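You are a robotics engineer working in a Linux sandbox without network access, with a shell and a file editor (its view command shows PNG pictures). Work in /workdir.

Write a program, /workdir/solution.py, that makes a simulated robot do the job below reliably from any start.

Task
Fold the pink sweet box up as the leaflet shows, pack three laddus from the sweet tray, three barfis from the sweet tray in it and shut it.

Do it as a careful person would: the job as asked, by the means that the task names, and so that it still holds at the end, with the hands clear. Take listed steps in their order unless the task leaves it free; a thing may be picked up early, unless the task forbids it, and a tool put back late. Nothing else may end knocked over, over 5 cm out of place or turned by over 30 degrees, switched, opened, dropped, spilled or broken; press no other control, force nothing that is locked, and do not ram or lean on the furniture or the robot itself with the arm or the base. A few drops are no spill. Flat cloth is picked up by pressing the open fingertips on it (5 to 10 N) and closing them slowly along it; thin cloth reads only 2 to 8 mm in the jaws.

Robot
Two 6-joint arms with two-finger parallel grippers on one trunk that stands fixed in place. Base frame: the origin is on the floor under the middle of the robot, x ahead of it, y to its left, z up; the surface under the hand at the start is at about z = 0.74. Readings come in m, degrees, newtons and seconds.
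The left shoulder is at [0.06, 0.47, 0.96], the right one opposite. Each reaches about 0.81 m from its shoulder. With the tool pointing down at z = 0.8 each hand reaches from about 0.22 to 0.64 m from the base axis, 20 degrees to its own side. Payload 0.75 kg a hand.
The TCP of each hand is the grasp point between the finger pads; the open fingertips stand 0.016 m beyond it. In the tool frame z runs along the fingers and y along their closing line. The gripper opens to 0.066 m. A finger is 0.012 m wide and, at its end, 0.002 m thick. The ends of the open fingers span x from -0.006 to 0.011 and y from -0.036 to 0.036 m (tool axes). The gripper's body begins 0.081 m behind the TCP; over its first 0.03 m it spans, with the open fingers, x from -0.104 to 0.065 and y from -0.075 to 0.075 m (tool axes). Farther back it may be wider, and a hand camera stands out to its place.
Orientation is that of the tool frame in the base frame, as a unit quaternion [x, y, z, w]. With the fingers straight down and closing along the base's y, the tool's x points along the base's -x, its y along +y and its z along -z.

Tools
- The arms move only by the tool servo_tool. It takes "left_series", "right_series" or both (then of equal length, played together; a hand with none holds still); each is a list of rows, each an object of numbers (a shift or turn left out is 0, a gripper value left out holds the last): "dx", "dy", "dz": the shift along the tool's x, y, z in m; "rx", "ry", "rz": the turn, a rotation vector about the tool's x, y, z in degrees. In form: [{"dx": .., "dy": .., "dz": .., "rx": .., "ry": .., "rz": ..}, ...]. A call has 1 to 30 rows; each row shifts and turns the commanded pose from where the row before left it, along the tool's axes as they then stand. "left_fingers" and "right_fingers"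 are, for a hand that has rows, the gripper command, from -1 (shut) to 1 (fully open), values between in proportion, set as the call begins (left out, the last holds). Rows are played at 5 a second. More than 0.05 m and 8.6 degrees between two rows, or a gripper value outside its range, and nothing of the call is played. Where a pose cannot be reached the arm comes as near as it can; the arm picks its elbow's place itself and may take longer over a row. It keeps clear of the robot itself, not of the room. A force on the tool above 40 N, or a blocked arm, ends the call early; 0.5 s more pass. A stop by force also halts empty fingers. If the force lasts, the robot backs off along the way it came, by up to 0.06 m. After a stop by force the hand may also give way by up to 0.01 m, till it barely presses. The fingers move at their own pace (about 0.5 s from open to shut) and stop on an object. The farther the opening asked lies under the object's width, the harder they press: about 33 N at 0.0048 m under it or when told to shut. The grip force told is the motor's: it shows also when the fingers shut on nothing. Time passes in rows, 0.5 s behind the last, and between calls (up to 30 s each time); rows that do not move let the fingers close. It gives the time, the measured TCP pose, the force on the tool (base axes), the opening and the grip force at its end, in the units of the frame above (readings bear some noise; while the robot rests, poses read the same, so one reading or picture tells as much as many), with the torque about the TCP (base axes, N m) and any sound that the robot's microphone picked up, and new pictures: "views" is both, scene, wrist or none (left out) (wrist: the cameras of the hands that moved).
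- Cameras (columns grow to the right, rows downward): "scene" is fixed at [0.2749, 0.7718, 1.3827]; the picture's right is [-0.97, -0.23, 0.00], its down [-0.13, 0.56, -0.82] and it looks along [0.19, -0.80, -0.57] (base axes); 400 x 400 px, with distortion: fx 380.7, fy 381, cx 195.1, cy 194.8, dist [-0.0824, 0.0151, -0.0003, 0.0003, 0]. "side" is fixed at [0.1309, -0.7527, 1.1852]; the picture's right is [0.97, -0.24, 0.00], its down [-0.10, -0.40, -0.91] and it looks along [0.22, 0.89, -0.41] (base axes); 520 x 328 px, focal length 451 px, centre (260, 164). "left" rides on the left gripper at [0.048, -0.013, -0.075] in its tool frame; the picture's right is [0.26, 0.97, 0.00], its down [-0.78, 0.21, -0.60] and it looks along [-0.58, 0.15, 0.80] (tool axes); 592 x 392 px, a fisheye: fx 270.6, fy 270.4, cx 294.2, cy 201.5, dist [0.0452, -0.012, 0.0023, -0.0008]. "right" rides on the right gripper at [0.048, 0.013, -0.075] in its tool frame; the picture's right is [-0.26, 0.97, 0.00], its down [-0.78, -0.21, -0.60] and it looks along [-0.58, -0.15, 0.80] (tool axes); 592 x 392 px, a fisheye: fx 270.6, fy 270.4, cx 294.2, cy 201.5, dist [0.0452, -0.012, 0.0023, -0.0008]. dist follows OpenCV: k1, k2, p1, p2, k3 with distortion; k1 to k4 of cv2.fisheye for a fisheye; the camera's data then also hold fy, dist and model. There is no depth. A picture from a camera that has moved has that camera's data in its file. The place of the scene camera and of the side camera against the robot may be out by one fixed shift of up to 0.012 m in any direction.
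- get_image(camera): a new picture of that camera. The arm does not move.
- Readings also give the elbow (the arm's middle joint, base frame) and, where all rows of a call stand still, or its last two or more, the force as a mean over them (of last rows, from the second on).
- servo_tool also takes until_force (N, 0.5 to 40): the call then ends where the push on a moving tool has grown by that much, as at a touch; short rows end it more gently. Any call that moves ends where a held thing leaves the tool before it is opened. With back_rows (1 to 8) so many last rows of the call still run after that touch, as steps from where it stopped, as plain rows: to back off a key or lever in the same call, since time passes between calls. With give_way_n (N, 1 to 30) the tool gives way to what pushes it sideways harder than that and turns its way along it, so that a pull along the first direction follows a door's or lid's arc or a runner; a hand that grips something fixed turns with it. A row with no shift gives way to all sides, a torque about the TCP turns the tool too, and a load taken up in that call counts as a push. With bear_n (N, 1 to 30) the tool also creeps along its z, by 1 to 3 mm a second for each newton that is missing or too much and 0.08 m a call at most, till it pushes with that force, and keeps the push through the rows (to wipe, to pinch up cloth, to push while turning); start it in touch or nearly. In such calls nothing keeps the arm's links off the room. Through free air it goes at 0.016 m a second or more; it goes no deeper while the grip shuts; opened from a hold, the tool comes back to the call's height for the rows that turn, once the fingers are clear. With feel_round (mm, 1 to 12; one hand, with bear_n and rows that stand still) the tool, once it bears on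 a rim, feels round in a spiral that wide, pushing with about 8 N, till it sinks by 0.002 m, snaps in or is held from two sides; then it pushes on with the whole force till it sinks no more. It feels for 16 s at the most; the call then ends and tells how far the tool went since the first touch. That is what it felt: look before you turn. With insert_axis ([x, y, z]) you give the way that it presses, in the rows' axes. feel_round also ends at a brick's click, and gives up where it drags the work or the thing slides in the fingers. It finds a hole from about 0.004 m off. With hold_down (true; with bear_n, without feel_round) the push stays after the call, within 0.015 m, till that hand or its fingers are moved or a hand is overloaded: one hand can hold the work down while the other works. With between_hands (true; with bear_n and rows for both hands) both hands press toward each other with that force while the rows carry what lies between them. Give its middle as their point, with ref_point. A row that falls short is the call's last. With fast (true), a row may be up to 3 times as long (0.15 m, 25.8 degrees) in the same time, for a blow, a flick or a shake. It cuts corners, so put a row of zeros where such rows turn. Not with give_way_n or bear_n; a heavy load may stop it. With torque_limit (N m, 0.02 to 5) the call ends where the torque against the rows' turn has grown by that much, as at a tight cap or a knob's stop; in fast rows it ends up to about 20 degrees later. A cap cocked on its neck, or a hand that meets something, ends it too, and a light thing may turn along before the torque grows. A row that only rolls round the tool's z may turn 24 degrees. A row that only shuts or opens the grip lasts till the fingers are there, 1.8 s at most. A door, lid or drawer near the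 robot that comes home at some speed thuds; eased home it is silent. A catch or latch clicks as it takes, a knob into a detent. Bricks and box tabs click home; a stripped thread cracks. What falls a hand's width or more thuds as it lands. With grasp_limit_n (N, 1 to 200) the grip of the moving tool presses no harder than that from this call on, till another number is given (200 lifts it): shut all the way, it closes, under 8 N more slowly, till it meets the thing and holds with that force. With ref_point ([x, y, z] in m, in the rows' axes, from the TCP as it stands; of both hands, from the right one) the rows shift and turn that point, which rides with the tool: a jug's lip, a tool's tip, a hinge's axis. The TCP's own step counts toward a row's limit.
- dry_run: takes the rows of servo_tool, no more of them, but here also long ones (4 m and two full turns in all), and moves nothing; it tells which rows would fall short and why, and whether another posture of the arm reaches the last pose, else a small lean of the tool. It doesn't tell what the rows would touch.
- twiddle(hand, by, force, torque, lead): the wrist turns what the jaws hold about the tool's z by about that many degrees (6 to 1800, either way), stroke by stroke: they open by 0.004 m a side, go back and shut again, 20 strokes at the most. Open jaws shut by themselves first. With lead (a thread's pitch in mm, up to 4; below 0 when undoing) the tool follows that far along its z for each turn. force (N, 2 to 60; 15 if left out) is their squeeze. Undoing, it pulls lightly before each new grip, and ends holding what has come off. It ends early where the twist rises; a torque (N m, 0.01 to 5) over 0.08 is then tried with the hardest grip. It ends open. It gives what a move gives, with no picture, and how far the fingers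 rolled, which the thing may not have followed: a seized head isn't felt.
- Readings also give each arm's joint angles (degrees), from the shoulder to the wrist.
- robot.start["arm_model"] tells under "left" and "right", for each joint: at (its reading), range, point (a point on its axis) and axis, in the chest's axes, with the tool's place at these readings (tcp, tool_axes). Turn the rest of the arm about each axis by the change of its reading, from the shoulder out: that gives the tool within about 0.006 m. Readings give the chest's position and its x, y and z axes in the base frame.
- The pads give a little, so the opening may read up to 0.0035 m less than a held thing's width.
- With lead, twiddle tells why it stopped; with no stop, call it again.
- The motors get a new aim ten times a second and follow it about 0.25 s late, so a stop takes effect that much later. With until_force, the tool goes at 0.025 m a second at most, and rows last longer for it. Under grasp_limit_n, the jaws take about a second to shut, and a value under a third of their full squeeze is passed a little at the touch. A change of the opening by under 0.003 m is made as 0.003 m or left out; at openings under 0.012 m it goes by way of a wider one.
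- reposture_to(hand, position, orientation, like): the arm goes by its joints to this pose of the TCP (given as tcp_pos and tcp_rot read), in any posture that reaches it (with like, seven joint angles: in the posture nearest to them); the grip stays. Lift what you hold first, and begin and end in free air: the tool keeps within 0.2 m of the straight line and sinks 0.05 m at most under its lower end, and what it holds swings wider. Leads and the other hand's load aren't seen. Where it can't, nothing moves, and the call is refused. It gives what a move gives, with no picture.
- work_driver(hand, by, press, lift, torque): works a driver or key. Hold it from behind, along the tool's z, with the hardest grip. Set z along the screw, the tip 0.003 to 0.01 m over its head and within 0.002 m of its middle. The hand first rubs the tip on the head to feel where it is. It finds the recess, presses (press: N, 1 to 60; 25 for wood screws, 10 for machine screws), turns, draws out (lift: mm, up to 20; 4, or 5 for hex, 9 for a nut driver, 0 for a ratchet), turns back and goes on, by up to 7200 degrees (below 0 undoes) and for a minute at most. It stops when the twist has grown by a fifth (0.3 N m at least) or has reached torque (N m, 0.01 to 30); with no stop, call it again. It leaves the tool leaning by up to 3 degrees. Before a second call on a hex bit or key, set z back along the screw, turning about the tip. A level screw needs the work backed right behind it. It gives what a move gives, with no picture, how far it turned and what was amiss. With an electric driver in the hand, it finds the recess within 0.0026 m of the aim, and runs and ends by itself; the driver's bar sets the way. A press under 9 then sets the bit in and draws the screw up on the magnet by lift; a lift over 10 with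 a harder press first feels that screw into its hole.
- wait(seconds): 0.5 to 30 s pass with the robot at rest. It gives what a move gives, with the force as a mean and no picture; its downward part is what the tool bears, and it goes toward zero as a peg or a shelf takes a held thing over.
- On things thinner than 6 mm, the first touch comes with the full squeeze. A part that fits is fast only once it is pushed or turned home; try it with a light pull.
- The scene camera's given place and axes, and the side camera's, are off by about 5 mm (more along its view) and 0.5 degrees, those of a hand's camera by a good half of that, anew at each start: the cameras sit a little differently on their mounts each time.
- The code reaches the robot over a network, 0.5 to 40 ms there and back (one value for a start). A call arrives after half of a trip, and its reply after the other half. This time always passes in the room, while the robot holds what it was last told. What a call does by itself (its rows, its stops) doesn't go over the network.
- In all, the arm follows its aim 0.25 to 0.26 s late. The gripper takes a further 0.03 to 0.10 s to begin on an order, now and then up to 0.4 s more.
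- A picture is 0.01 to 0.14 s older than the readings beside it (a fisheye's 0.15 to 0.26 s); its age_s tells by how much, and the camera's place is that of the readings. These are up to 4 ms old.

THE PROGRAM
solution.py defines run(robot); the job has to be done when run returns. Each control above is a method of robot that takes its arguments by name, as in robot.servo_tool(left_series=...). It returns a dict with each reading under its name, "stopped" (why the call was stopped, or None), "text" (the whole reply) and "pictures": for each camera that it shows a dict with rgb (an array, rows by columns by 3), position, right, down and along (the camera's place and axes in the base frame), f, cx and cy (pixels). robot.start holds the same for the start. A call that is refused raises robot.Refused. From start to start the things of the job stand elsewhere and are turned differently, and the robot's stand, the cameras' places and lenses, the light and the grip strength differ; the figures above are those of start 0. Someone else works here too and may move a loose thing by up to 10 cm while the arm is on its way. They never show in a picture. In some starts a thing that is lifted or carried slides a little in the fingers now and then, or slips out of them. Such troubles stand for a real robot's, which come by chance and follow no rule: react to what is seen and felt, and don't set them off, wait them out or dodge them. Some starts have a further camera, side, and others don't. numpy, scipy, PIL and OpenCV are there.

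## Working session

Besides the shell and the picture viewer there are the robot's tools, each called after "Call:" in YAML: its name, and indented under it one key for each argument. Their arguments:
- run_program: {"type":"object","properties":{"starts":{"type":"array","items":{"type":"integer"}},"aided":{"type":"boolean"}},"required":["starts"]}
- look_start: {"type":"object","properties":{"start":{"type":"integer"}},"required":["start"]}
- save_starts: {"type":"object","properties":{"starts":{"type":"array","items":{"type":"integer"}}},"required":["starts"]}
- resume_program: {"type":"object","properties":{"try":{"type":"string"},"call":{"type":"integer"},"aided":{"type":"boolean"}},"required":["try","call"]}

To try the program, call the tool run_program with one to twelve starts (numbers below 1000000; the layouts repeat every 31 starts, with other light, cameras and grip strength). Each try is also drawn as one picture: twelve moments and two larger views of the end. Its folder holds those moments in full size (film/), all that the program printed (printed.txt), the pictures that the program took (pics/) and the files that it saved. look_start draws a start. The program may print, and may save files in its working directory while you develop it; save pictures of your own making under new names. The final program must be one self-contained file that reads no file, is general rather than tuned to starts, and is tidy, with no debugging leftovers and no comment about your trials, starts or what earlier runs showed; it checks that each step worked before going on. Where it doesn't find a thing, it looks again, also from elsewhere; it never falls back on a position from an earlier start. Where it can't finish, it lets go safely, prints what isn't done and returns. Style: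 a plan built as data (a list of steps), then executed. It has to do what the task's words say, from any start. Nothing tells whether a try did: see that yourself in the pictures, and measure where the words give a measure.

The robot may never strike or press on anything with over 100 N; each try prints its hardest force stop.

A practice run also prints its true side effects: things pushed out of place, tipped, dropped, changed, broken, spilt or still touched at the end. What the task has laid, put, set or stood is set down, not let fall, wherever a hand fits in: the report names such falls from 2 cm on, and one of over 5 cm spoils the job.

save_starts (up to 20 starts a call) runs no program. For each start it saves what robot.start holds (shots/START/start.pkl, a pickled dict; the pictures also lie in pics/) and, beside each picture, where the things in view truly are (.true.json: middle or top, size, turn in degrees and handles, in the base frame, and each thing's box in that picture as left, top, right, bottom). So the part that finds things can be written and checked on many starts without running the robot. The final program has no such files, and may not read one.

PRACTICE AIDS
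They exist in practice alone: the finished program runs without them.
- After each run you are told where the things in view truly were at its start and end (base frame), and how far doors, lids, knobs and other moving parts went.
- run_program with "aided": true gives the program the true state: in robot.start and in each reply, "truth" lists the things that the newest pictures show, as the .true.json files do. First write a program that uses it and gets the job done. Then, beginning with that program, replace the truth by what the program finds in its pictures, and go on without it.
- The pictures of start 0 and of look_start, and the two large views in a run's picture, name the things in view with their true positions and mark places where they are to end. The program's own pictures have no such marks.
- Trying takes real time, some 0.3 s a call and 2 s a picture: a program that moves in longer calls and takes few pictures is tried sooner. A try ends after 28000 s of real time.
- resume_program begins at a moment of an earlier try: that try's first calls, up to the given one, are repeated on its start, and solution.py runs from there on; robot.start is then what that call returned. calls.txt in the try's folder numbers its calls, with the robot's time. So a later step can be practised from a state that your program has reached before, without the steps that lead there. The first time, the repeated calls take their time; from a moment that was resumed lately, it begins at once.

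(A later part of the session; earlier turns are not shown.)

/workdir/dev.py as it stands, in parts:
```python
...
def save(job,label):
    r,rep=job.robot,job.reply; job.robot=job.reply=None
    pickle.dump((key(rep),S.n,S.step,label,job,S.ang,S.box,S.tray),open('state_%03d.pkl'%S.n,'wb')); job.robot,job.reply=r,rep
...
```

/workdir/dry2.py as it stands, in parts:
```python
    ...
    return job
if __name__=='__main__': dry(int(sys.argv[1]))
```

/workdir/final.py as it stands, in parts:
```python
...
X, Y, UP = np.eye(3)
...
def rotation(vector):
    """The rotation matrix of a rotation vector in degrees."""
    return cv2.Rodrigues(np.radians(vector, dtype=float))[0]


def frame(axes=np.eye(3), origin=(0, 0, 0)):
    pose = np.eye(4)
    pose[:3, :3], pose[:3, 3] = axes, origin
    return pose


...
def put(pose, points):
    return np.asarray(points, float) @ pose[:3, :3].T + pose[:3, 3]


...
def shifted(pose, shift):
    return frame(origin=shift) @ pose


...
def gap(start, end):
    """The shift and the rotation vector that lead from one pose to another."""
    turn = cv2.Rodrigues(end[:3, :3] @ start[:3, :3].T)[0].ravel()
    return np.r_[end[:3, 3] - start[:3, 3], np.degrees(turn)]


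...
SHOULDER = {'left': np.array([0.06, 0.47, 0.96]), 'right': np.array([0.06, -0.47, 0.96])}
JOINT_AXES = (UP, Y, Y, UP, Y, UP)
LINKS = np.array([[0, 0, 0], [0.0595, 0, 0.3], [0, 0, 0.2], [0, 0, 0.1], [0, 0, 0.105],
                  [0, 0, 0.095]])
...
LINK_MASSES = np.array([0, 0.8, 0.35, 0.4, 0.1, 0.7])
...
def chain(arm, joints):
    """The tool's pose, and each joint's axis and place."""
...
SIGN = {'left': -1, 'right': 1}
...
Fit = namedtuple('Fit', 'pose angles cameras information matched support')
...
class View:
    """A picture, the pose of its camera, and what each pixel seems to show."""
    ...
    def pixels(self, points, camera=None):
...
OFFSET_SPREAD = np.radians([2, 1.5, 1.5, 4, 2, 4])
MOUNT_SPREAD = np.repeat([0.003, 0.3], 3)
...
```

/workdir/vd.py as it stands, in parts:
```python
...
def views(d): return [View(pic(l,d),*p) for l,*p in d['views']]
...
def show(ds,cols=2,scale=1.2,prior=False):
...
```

```bash
cd /workdir && cat > c3.py <<'E'
import pickle,glob,sys
from final import *
import final as F
np.set_printoptions(suppress=True,precision=2,linewidth=200)
def load(d):
    s,box,t1=pickle.load(open(d+'/sightings1.pkl','rb')); t0=pickle.load(open(d+'/sightings0.pkl','rb'))[2]
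    return s,[t0,t1]
def torques(arm,q):
    pose,axes,places=chain(arm,q); middles=np.r_[(places[:-1]+places[1:])/2,[put(pose,[-0.01,0,-0.11])]]; w=np.outer(LINK_MASSES,-9.81*UP)
    return np.array([np.cross(middles[j:]-places[j],w[j:]).sum(0)@axes[j] for j in range(6)])
def fk(arm,q,base,tilt,dl):
    axes,place=rotation(np.r_[tilt,0]),SHOULDER[arm]+base
    for axis,link,a,d in zip(JOINT_AXES,LINKS,np.degrees(q),dl):
        axes=axes@rotation(axis*a); place=place+axes@(link+UP*d)
    return frame(axes,place)
GR=dict(off=(6,OFFSET_SPREAD),mount=(6,MOUNT_SPREAD),base=(3,.005),tilt=(2,.5),dl=(6,np.array([0,1,1,0,1,1])*.003),flex=(6,np.radians([0,.2,.3,1,1,0])),gain=(6,.01))
def solve(s,tb,groups,boxsd):
    n=sum(GR[g][0] for g in groups); tq=[torques(o.hand,o.joints) for o in s]; q0={h:np.mean([o.joints for o in s if o.hand==h],0) for h in SIGN}
    def state(x):
        A={}
        for h,p in zip(SIGN,x[:2*n].reshape(2,n)):
            d={g:np.zeros(GR[g][0]) for g in GR}; i=0
            for g in groups: d[g]=p[i:i+GR[g][0]]*GR[g][1]; i+=GR[g][0]
            A[h]=d
        return A,[shifted(t@frame(rotation(UP*b[2]*boxsd[1])),(b[0]*boxsd[0],b[1]*boxsd[0],0)) for t,b in zip(tb,x[2*n:].reshape(2,3))]
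    def gaps(x):
        A,B=state(x); out=[]
        for o,t in zip(s,tq):
            d=A[o.hand]; out.append(gap(B[o.round]@o.camera,fk(o.hand,o.joints+d['off']+d['flex']*t+d['gain']*(o.joints-q0[o.hand]),d['base'],d['tilt'],d['dl'])@o.mount@frame(rotation(d['mount'][3:]),d['mount'][:3])))
        return out
    r=least_squares(lambda x:np.concatenate([x]+[o.weights@g for o,g in zip(s,gaps(x))]),np.zeros(2*n+6),max_nfev=8)
    A,B=state(r.x); G=np.array(gaps(r.x))
    return 2*r.cost,A,B,G
if __name__=='__main__':
  D=[d[:-15] for d in sorted(glob.glob('runs/*/sightings1.pkl'))]
  for groups,sd in ((('off','mount'),(.1,10)),(('off','mount'),(.0005,.3)),(('off','mount','base'),(.0005,.3)),(('off','mount','base','tilt'),(.0005,.3)),(('off','mount','dl'),(.0005,.3)),(('off','mount','flex'),(.0005,.3)),(('off','mount','gain'),(.0005,.3))):
    print(groups,sd)
    for d in D:
        s,tb=load(d); c,A,B,G=solve(s,tb,groups,sd); g=groups[-1]
        k=1e3 if g in('base','dl') else 57.3 if g=='flex' else 100 if g=='gain' else 1
        print('  %.0f'%c,np.sqrt((G**2).mean(0))*[1e3,1e3,1e3,1,1,1],*([A[h][g]*k for h in SIGN] if g!='mount' else [A[h][g][:3]*1e3 for h in SIGN]))
E
time python c3.py
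```

```text
('off', 'mount') (0.1, 10)
  38 [1.55 1.89 1.36 0.3  0.19 0.21] [-0.11 -2.84 -0.92] [ 5.71 -1.15  1.31]
  38 [1.5  1.45 1.7  0.28 0.2  0.22] [-0.32 -0.65  1.81] [-0.88 -0.2   0.82]
  36 [1.13 2.29 1.98 0.37 0.18 0.19] [ 0.89  3.38 -0.71] [-0.61 -2.86 -3.29]
  40 [1.73 1.72 1.9  0.32 0.21 0.23] [1.31 1.03 1.17] [-1.23 -0.07  5.41]
  54 [2.92 2.95 2.76 0.49 0.43 0.21] [-1.28  1.17 -2.06] [ 1.12  1.08 -1.31]
('off', 'mount') (0.0005, 0.3)
  46 [2.04 2.18 1.41 0.34 0.25 0.23] [-0.6  -3.07 -0.58] [ 6.09 -0.97 -0.18]
  61 [2.37 1.57 1.94 0.3  0.3  0.24] [ 0.14 -0.55  1.26] [-0.19 -0.46  0.37]
  65 [2.2  3.07 2.26 0.44 0.29 0.25] [ 1.12  3.72 -2.13] [-0.3  -2.79 -4.52]
  48 [2.36 1.79 1.98 0.35 0.29 0.25] [1.23 0.9  1.04] [-0.67 -0.29  4.74]
  118 [4.88 3.34 2.84 0.51 0.72 0.29] [-2.58  1.56 -4.21] [ 1.43  1.67 -4.65]
('off', 'mount', 'base') (0.0005, 0.3)
  36 [1.6  1.72 1.26 0.26 0.2  0.2 ] [-2.81 -5.04  0.17] [-4.78  0.43 -2.76]
  38 [1.63 1.6  1.69 0.31 0.22 0.21] [-4.46  4.36 -1.98] [-2.2   0.53 -3.56]
  40 [1.33 2.77 1.97 0.41 0.2  0.2 ] [-6.76  2.46 -0.01] [-1.58 -2.37 -1.13]
  36 [1.78 1.74 1.78 0.33 0.22 0.22] [-1.46  1.41 -1.14] [-2.61 -0.75 -5.88]
  66 [3.09 3.   2.61 0.46 0.46 0.2 ] [-10.55  -6.11   2.35] [-8.81 -2.13 -2.41]
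('off', 'mount', 'base', 'tilt') (0.0005, 0.3)
  30 [1.25 1.53 1.1  0.23 0.15 0.19] [ 0.21 -0.34] [-0.18 -0.33]
  35 [1.38 1.53 1.58 0.29 0.18 0.2 ] [-0.11 -0.38] [-0.19 -0.29]
  39 [1.24 2.64 1.91 0.39 0.19 0.2 ] [ 0.05 -0.22] [ 0.1  -0.16]
  33 [1.63 1.73 1.73 0.32 0.19 0.22] [ 0.11 -0.28] [-0.01 -0.23]
  55 [2.8  2.6  2.3  0.39 0.43 0.19] [ 0.49 -0.36] [-0.36 -0.42]
('off', 'mount', 'dl') (0.0005, 0.3)
  41 [1.81 2.16 1.3  0.33 0.22 0.22] [0.   0.76 0.33 0.   0.63 0.63] [-0.   -2.2  -1.11 -0.    0.06  0.06]
  43 [1.8  1.61 1.52 0.3  0.24 0.23] [-0.   -2.87 -4.23 -0.   -0.22 -0.22] [-0.   -2.02  0.6   0.    0.1   0.1 ]
  47 [1.62 2.81 1.97 0.41 0.24 0.23] [-0.   -2.76 -3.92  0.   -1.87 -1.87] [ 0.   -1.23 -1.35  0.   -0.86 -0.86]
  39 [1.89 1.78 1.72 0.32 0.24 0.25] [ 0.   -1.03 -1.36  0.   -0.12 -0.12] [ 0.   -2.93 -0.45 -0.    1.51  1.51]
  95 [4.38 3.44 2.65 0.53 0.64 0.3 ] [ 0.   -1.02 -2.86 -0.   -1.76 -1.76] [-0.   -2.82 -2.89 -0.   -1.87 -1.87]
('off', 'mount', 'flex') (0.0005, 0.3)
  45 [1.99 2.14 1.42 0.33 0.25 0.22] [ 0.   -0.03  0.11 -0.12  0.09 -0.  ] [-0.    0.01  0.19  0.2  -0.2   0.  ]
  49 [2.16 1.59 1.72 0.31 0.29 0.24] [ 0.    0.13  0.09  0.38 -0.2   0.  ] [ 0.   -0.    0.02  0.26  0.18 -0.  ]
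  50 [1.98 3.11 2.09 0.46 0.28 0.23] [0.   0.13 0.09 0.71 0.21 0.  ] [0.   0.05 0.14 0.14 0.2  0.  ]
  46 [2.23 1.75 1.97 0.35 0.28 0.25] [ 0.    0.05  0.02  0.16 -0.13 -0.  ] [ 0.    0.02  0.02  0.11 -0.3   0.  ]
  104 [4.52 3.33 2.73 0.49 0.66 0.3 ] [-0.    0.08  0.18  0.6   0.56  0.  ] [ 0.    0.1   0.24  0.55  0.17 -0.  ]
('off', 'mount', 'gain') (0.0005, 0.3)
  37 [1.49 2.   1.33 0.31 0.19 0.14] [-0.16 -0.3  -0.12  0.24  0.51 -0.21] [ 0.1  -0.37 -0.54  0.25  0.12 -0.27]
  40 [1.74 1.6  1.66 0.32 0.23 0.18] [ 0.02  0.83 -0.54 -0.3  -0.12 -0.15] [ 0.24 -0.07 -0.16  0.02 -0.17 -0.3 ]
  46 [1.67 3.08 1.99 0.46 0.25 0.17] [ 0.29  0.93 -0.45 -0.59 -0.36 -0.1 ] [ 0.23  0.1  -0.29  0.18 -0.09 -0.2 ]
  37 [1.82 1.62 1.88 0.33 0.23 0.17] [ 0.02  0.26 -0.27 -0.08  0.02 -0.2 ] [ 0.27  0.06 -0.12  0.39  0.22 -0.34]
  102 [4.46 3.33 2.75 0.5  0.66 0.29] [ 0.23 -0.03 -0.76 -0.4  -0.44 -0.01] [ 0.37  0.36 -0.62 -0.41 -0.62 -0.04]
real	0m19.386s
user	0m29.907s
sys	0m0.061s
```

```bash
cd /workdir && cat vd.py | head -40; cat > c4.py <<'E'
import pickle,sys,glob
from final import *
from PIL import Image
def dumps(d):
    f=open(d+'/vision.pkl','rb')
    while True:
        try: yield pickle.load(f)
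        except EOFError: return
def mkview(v):
    lens=dict(v[0]); lens['rgb']=np.array(Image.open(lens['file']).convert('RGB')); return View(lens,v[1],v[2])
if __name__=='__main__':
  rows=[]
  for d in ['runs/067_start0']+sorted(glob.glob('runs/068*')):
    e=[e for e in dumps(d) if e['kind']=='box' and e['step']>=3][0]; row=[]
    for v in e['views']:
        V=mkview(v); im=V.lens['rgb']
        for f in V.fingers:
            n=len(f)//6; P=V.pixels(f); c=np.int32(P[[0,n,4*n,5*n]].mean(0)); k=5; r=24
            crop=cv2.resize(im[c[1]-r:c[1]+r,c[0]-r:c[0]+r],None,fx=k,fy=k,interpolation=cv2.INTER_CUBIC); crop=np.uint8(255*(crop/255.)**.6)
            for j,col in zip((0,1,4,5),((0,255,0),(255,255,0),(0,128,255),(255,0,0))):
                for p in P[j*n:j*n+4]: cv2.circle(crop,tuple(np.int32((p-c+r+.5)*k)),2,col,-1)
            row.append(crop)
    rows.append(np.hstack(row))
  Image.fromarray(np.vstack(rows)).save('v/m.png')
E
python c4.py
```

```text
"""vision dumps: load(run) -> list of dicts; show(d) draws the fit"""
IDX={}
import json,pickle,glob,sys,os
import final as F
from final import *
np.set_printoptions(suppress=True,precision=1,linewidth=200)
def load(run):
    out=[]
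    for d in sorted(glob.glob('/workdir/runs/%s*'%run)):
        if not os.path.exists(d+'/vision.pkl'): continue
        f=open(d+'/vision.pkl','rb')
        while True:
            try: x=pickle.load(f); x['run']=os.path.basename(d); out.append(x)
            except EOFError: break
    return out
def pic(l,d):
    if d['run'] not in IDX: IDX[d['run']]=[(f[:-4]+'png',np.r_[j['position'],j['along'],j.get('age_s',0)]) for f in sorted(glob.glob('/workdir/runs/%s/pics/*.json'%d['run'])) if 'true' not in f for j in [json.load(open(f))]]
    k=np.r_[l['position'],l['along'],l.get('age_s',0)]; f=min(IDX[d['run']],key=lambda e:np.abs(e[1]-k).sum())[0]; l['path']=f
    return dict(l,rgb=cv2.imread(f)[...,::-1].copy())
def views(d): return [View(pic(l,d),*p) for l,*p in d['views']]
def draw(v,shape,pose,angles,cam=None,scale=1.6):
    cam=v.pose if cam is None else cam
    im=cv2.resize(v.lens['rgb'][...,::-1],None,fx=scale,fy=scale,interpolation=cv2.INTER_CUBIC); e=v.edges(shape,pose,angles,cam); o,c,s=v.match(shape.colour,e,3)
    for p,oo,cc,ss,ol in zip(e.pixel,o,c,s,e.outline):
        col=(128,128,128) if not ss else (0,255,0) if cc>.3 and abs(oo)<2.5 else (0,0,255) if ol else (255,128,0)
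        cv2.circle(im,tuple(np.int32((p+.5)*scale-.5)),1,col,-1)
    return cv2.rotate(im,cv2.ROTATE_180)
def show(ds,cols=2,scale=1.2,prior=False):
    ims=[]
    for d in ds:
        fit=Fit(*d['fit'])
        for v,c in zip(views(d),fit.cameras):
            sh=TRAY if d.get('shape')=='tray' else BOX
            im=draw(v,sh,d['pose'],d['angles'],None,scale) if prior else draw(v,sh,fit.pose,fit.angles,c,scale)
            cv2.putText(im,'%s %d %s m%d s%.2f'%(d['run'],d['n'],d['tag'][:30],fit.matched,fit.support),(3,14),0,.5,(0,255,255),1); ims.append(im)
    while len(ims)%cols: ims.append(ims[0]*0)
    cv2.imwrite('/workdir/v/m.png',np.vstack([np.hstack(ims[i:i+cols]) for i in range(0,len(ims),cols)]))
if __name__=='__main__':
    D=load(sys.argv[1]); show([[d for d in D if d['n']==int(n) and 'fit' in d][-1] for n in sys.argv[2:]])Traceback (most recent call last):
  File "/workdir/c4.py", line 16, in <module>
    V=mkview(v); im=V.lens['rgb']
  File "/workdir/c4.py", line 10, in mkview
    lens=dict(v[0]); lens['rgb']=np.array(Image.open(lens['file']).convert('RGB')); return View(lens,v[1],v[2])
                                          ~~~~~~~~~~^^^^^^^^^^^^^^
    fp = builtins.open(filename, "rb")
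FileNotFoundError: [Errno 2] No such file or directory: '/workdir/runs/067_start0/pics/256_left.png'
```

View /workdir/v/m.png

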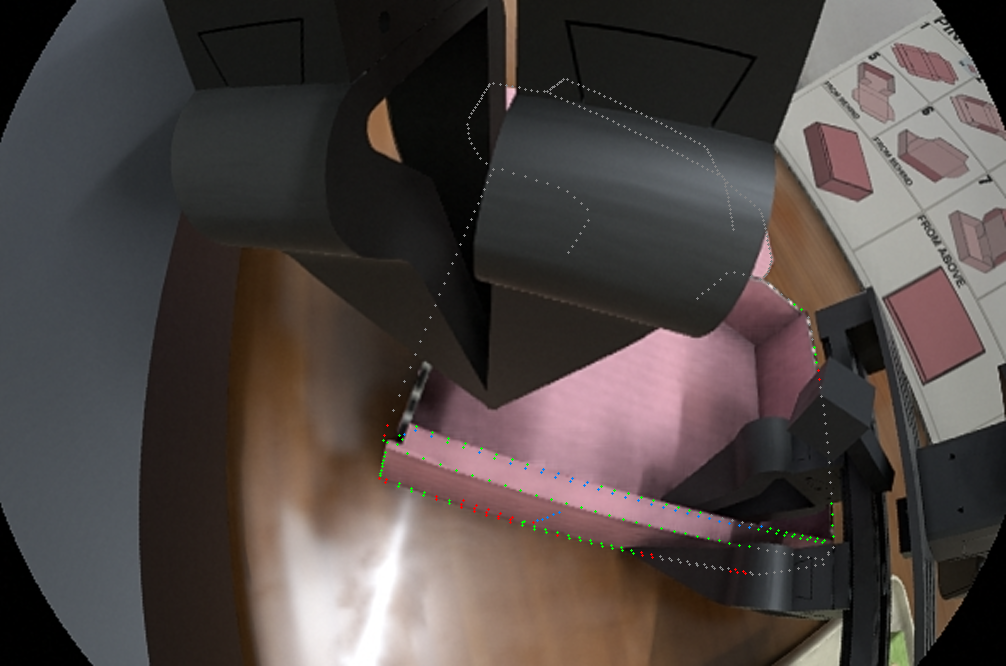

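```bash
cd /workdir && cat > c4.py <<'E'
from vd import *
from PIL import Image
rows=[]
for d in ['067_start0','068_start1','068_start2','068_start3','068_start4']:
    e=[e for e in load(d) if e['kind']=='box' and e['step']>=3][0]; row=[]
    for V in views(e):
        im=V.lens['rgb']
        for f in V.fingers:
            n=len(f)//6; P=V.pixels(f); c=np.int32(P[[0,n,4*n,5*n]].mean(0)); k=4; r=26
            crop=cv2.resize(im[c[1]-r:c[1]+r,c[0]-r:c[0]+r],None,fx=k,fy=k,interpolation=cv2.INTER_CUBIC); crop=np.uint8(255*(crop/255.)**.6)
            for j,col in zip((0,1,4,5),((0,255,0),(255,255,0),(0,128,255),(255,0,0))):
                for p in P[j*n:j*n+4]: cv2.circle(crop,tuple(np.int32((p-c+r+.5)*k)),2,col,-1)
            row.append(crop)
    rows.append(np.hstack(row))
Image.fromarray(np.vstack(rows)).save('v/m.png')
E
python c4.py
```

```text
(no output)
```

View /workdir/v/m.png

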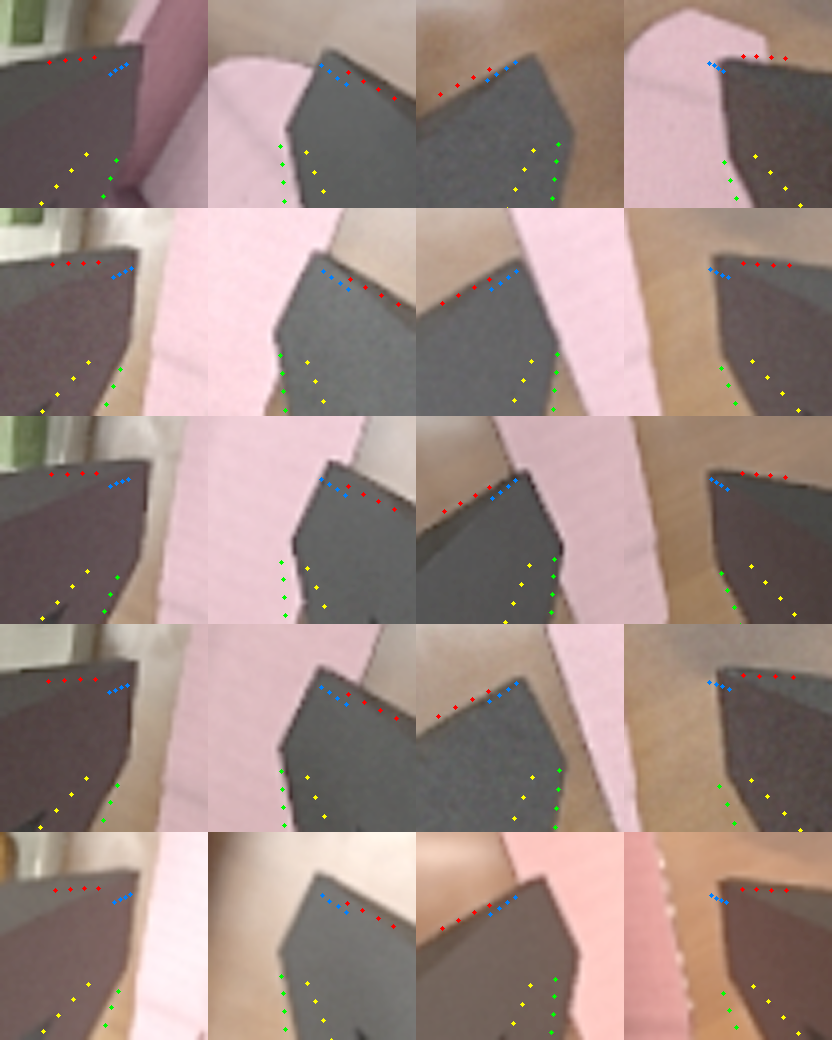

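```bash
cd /workdir && python - <<'E'
from vd import *
ds=[[d for d in load(r) if d['tag'].startswith('fold_side>hover')][0] for r in ('068_start1','068_start4')]
show(ds,scale=1.2)
for d in ds:
    f=Fit(*d['fit']); v=d['views'][0][1]; print(gap(v,f.cameras[0])*[1e3,1e3,1e3,1,1,1], v[:3,3])
E
```

```text
[-0.1  0.   0.1 -0.   0.  -0. ] [0.3 0.2 0.9]
[ 0.1 -0.   0.1  0.  -0.1  0. ] [0.3 0.2 0.9]
```

View /workdir/v/m.png

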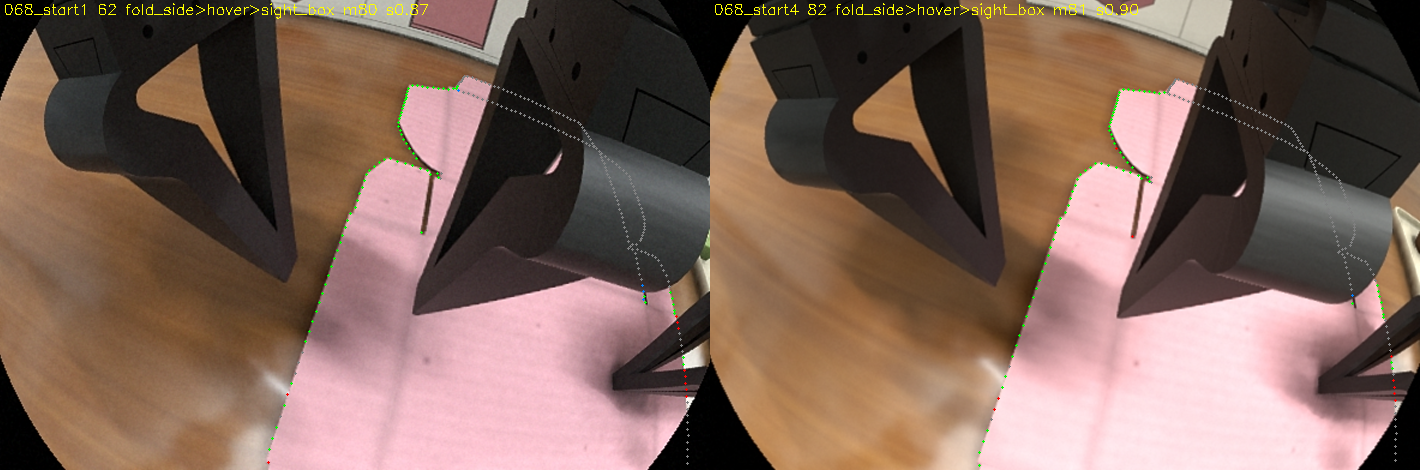

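```bash
cd /workdir; ls; wc -l src/*.py final.py
```

```text
__pycache__
ar
body.py
build
c3.py
c4.py
cal1.py
cal2.py
cam.py
core.py
d4.py
d5.py
d6.py
dall.py
dall.txt
dev.py
dry.py
dry2.py
ed.py
exp
final.py
go
kin.py
last
lg
log.txt
mont.py
old
old2
ops.py
pics
plot.py
raw.pkl
runs
shots
sm
solution.py
src
st
start0
state.pkl
states
stub
t1.py
tb
tr.py
v
vd.py
vis.py
x1.py
zoom.py
   132 src/a_geometry.py
   118 src/b_arm.py
   127 src/c_shapes.py
   307 src/d_vision.py
   188 src/e_motion.py
   162 src/f_looking.py
   138 src/g_shifting.py
   429 src/h_folding.py
   171 src/i_packing.py
   117 src/j_plan.py
  1907 final.py
  3796 total
```

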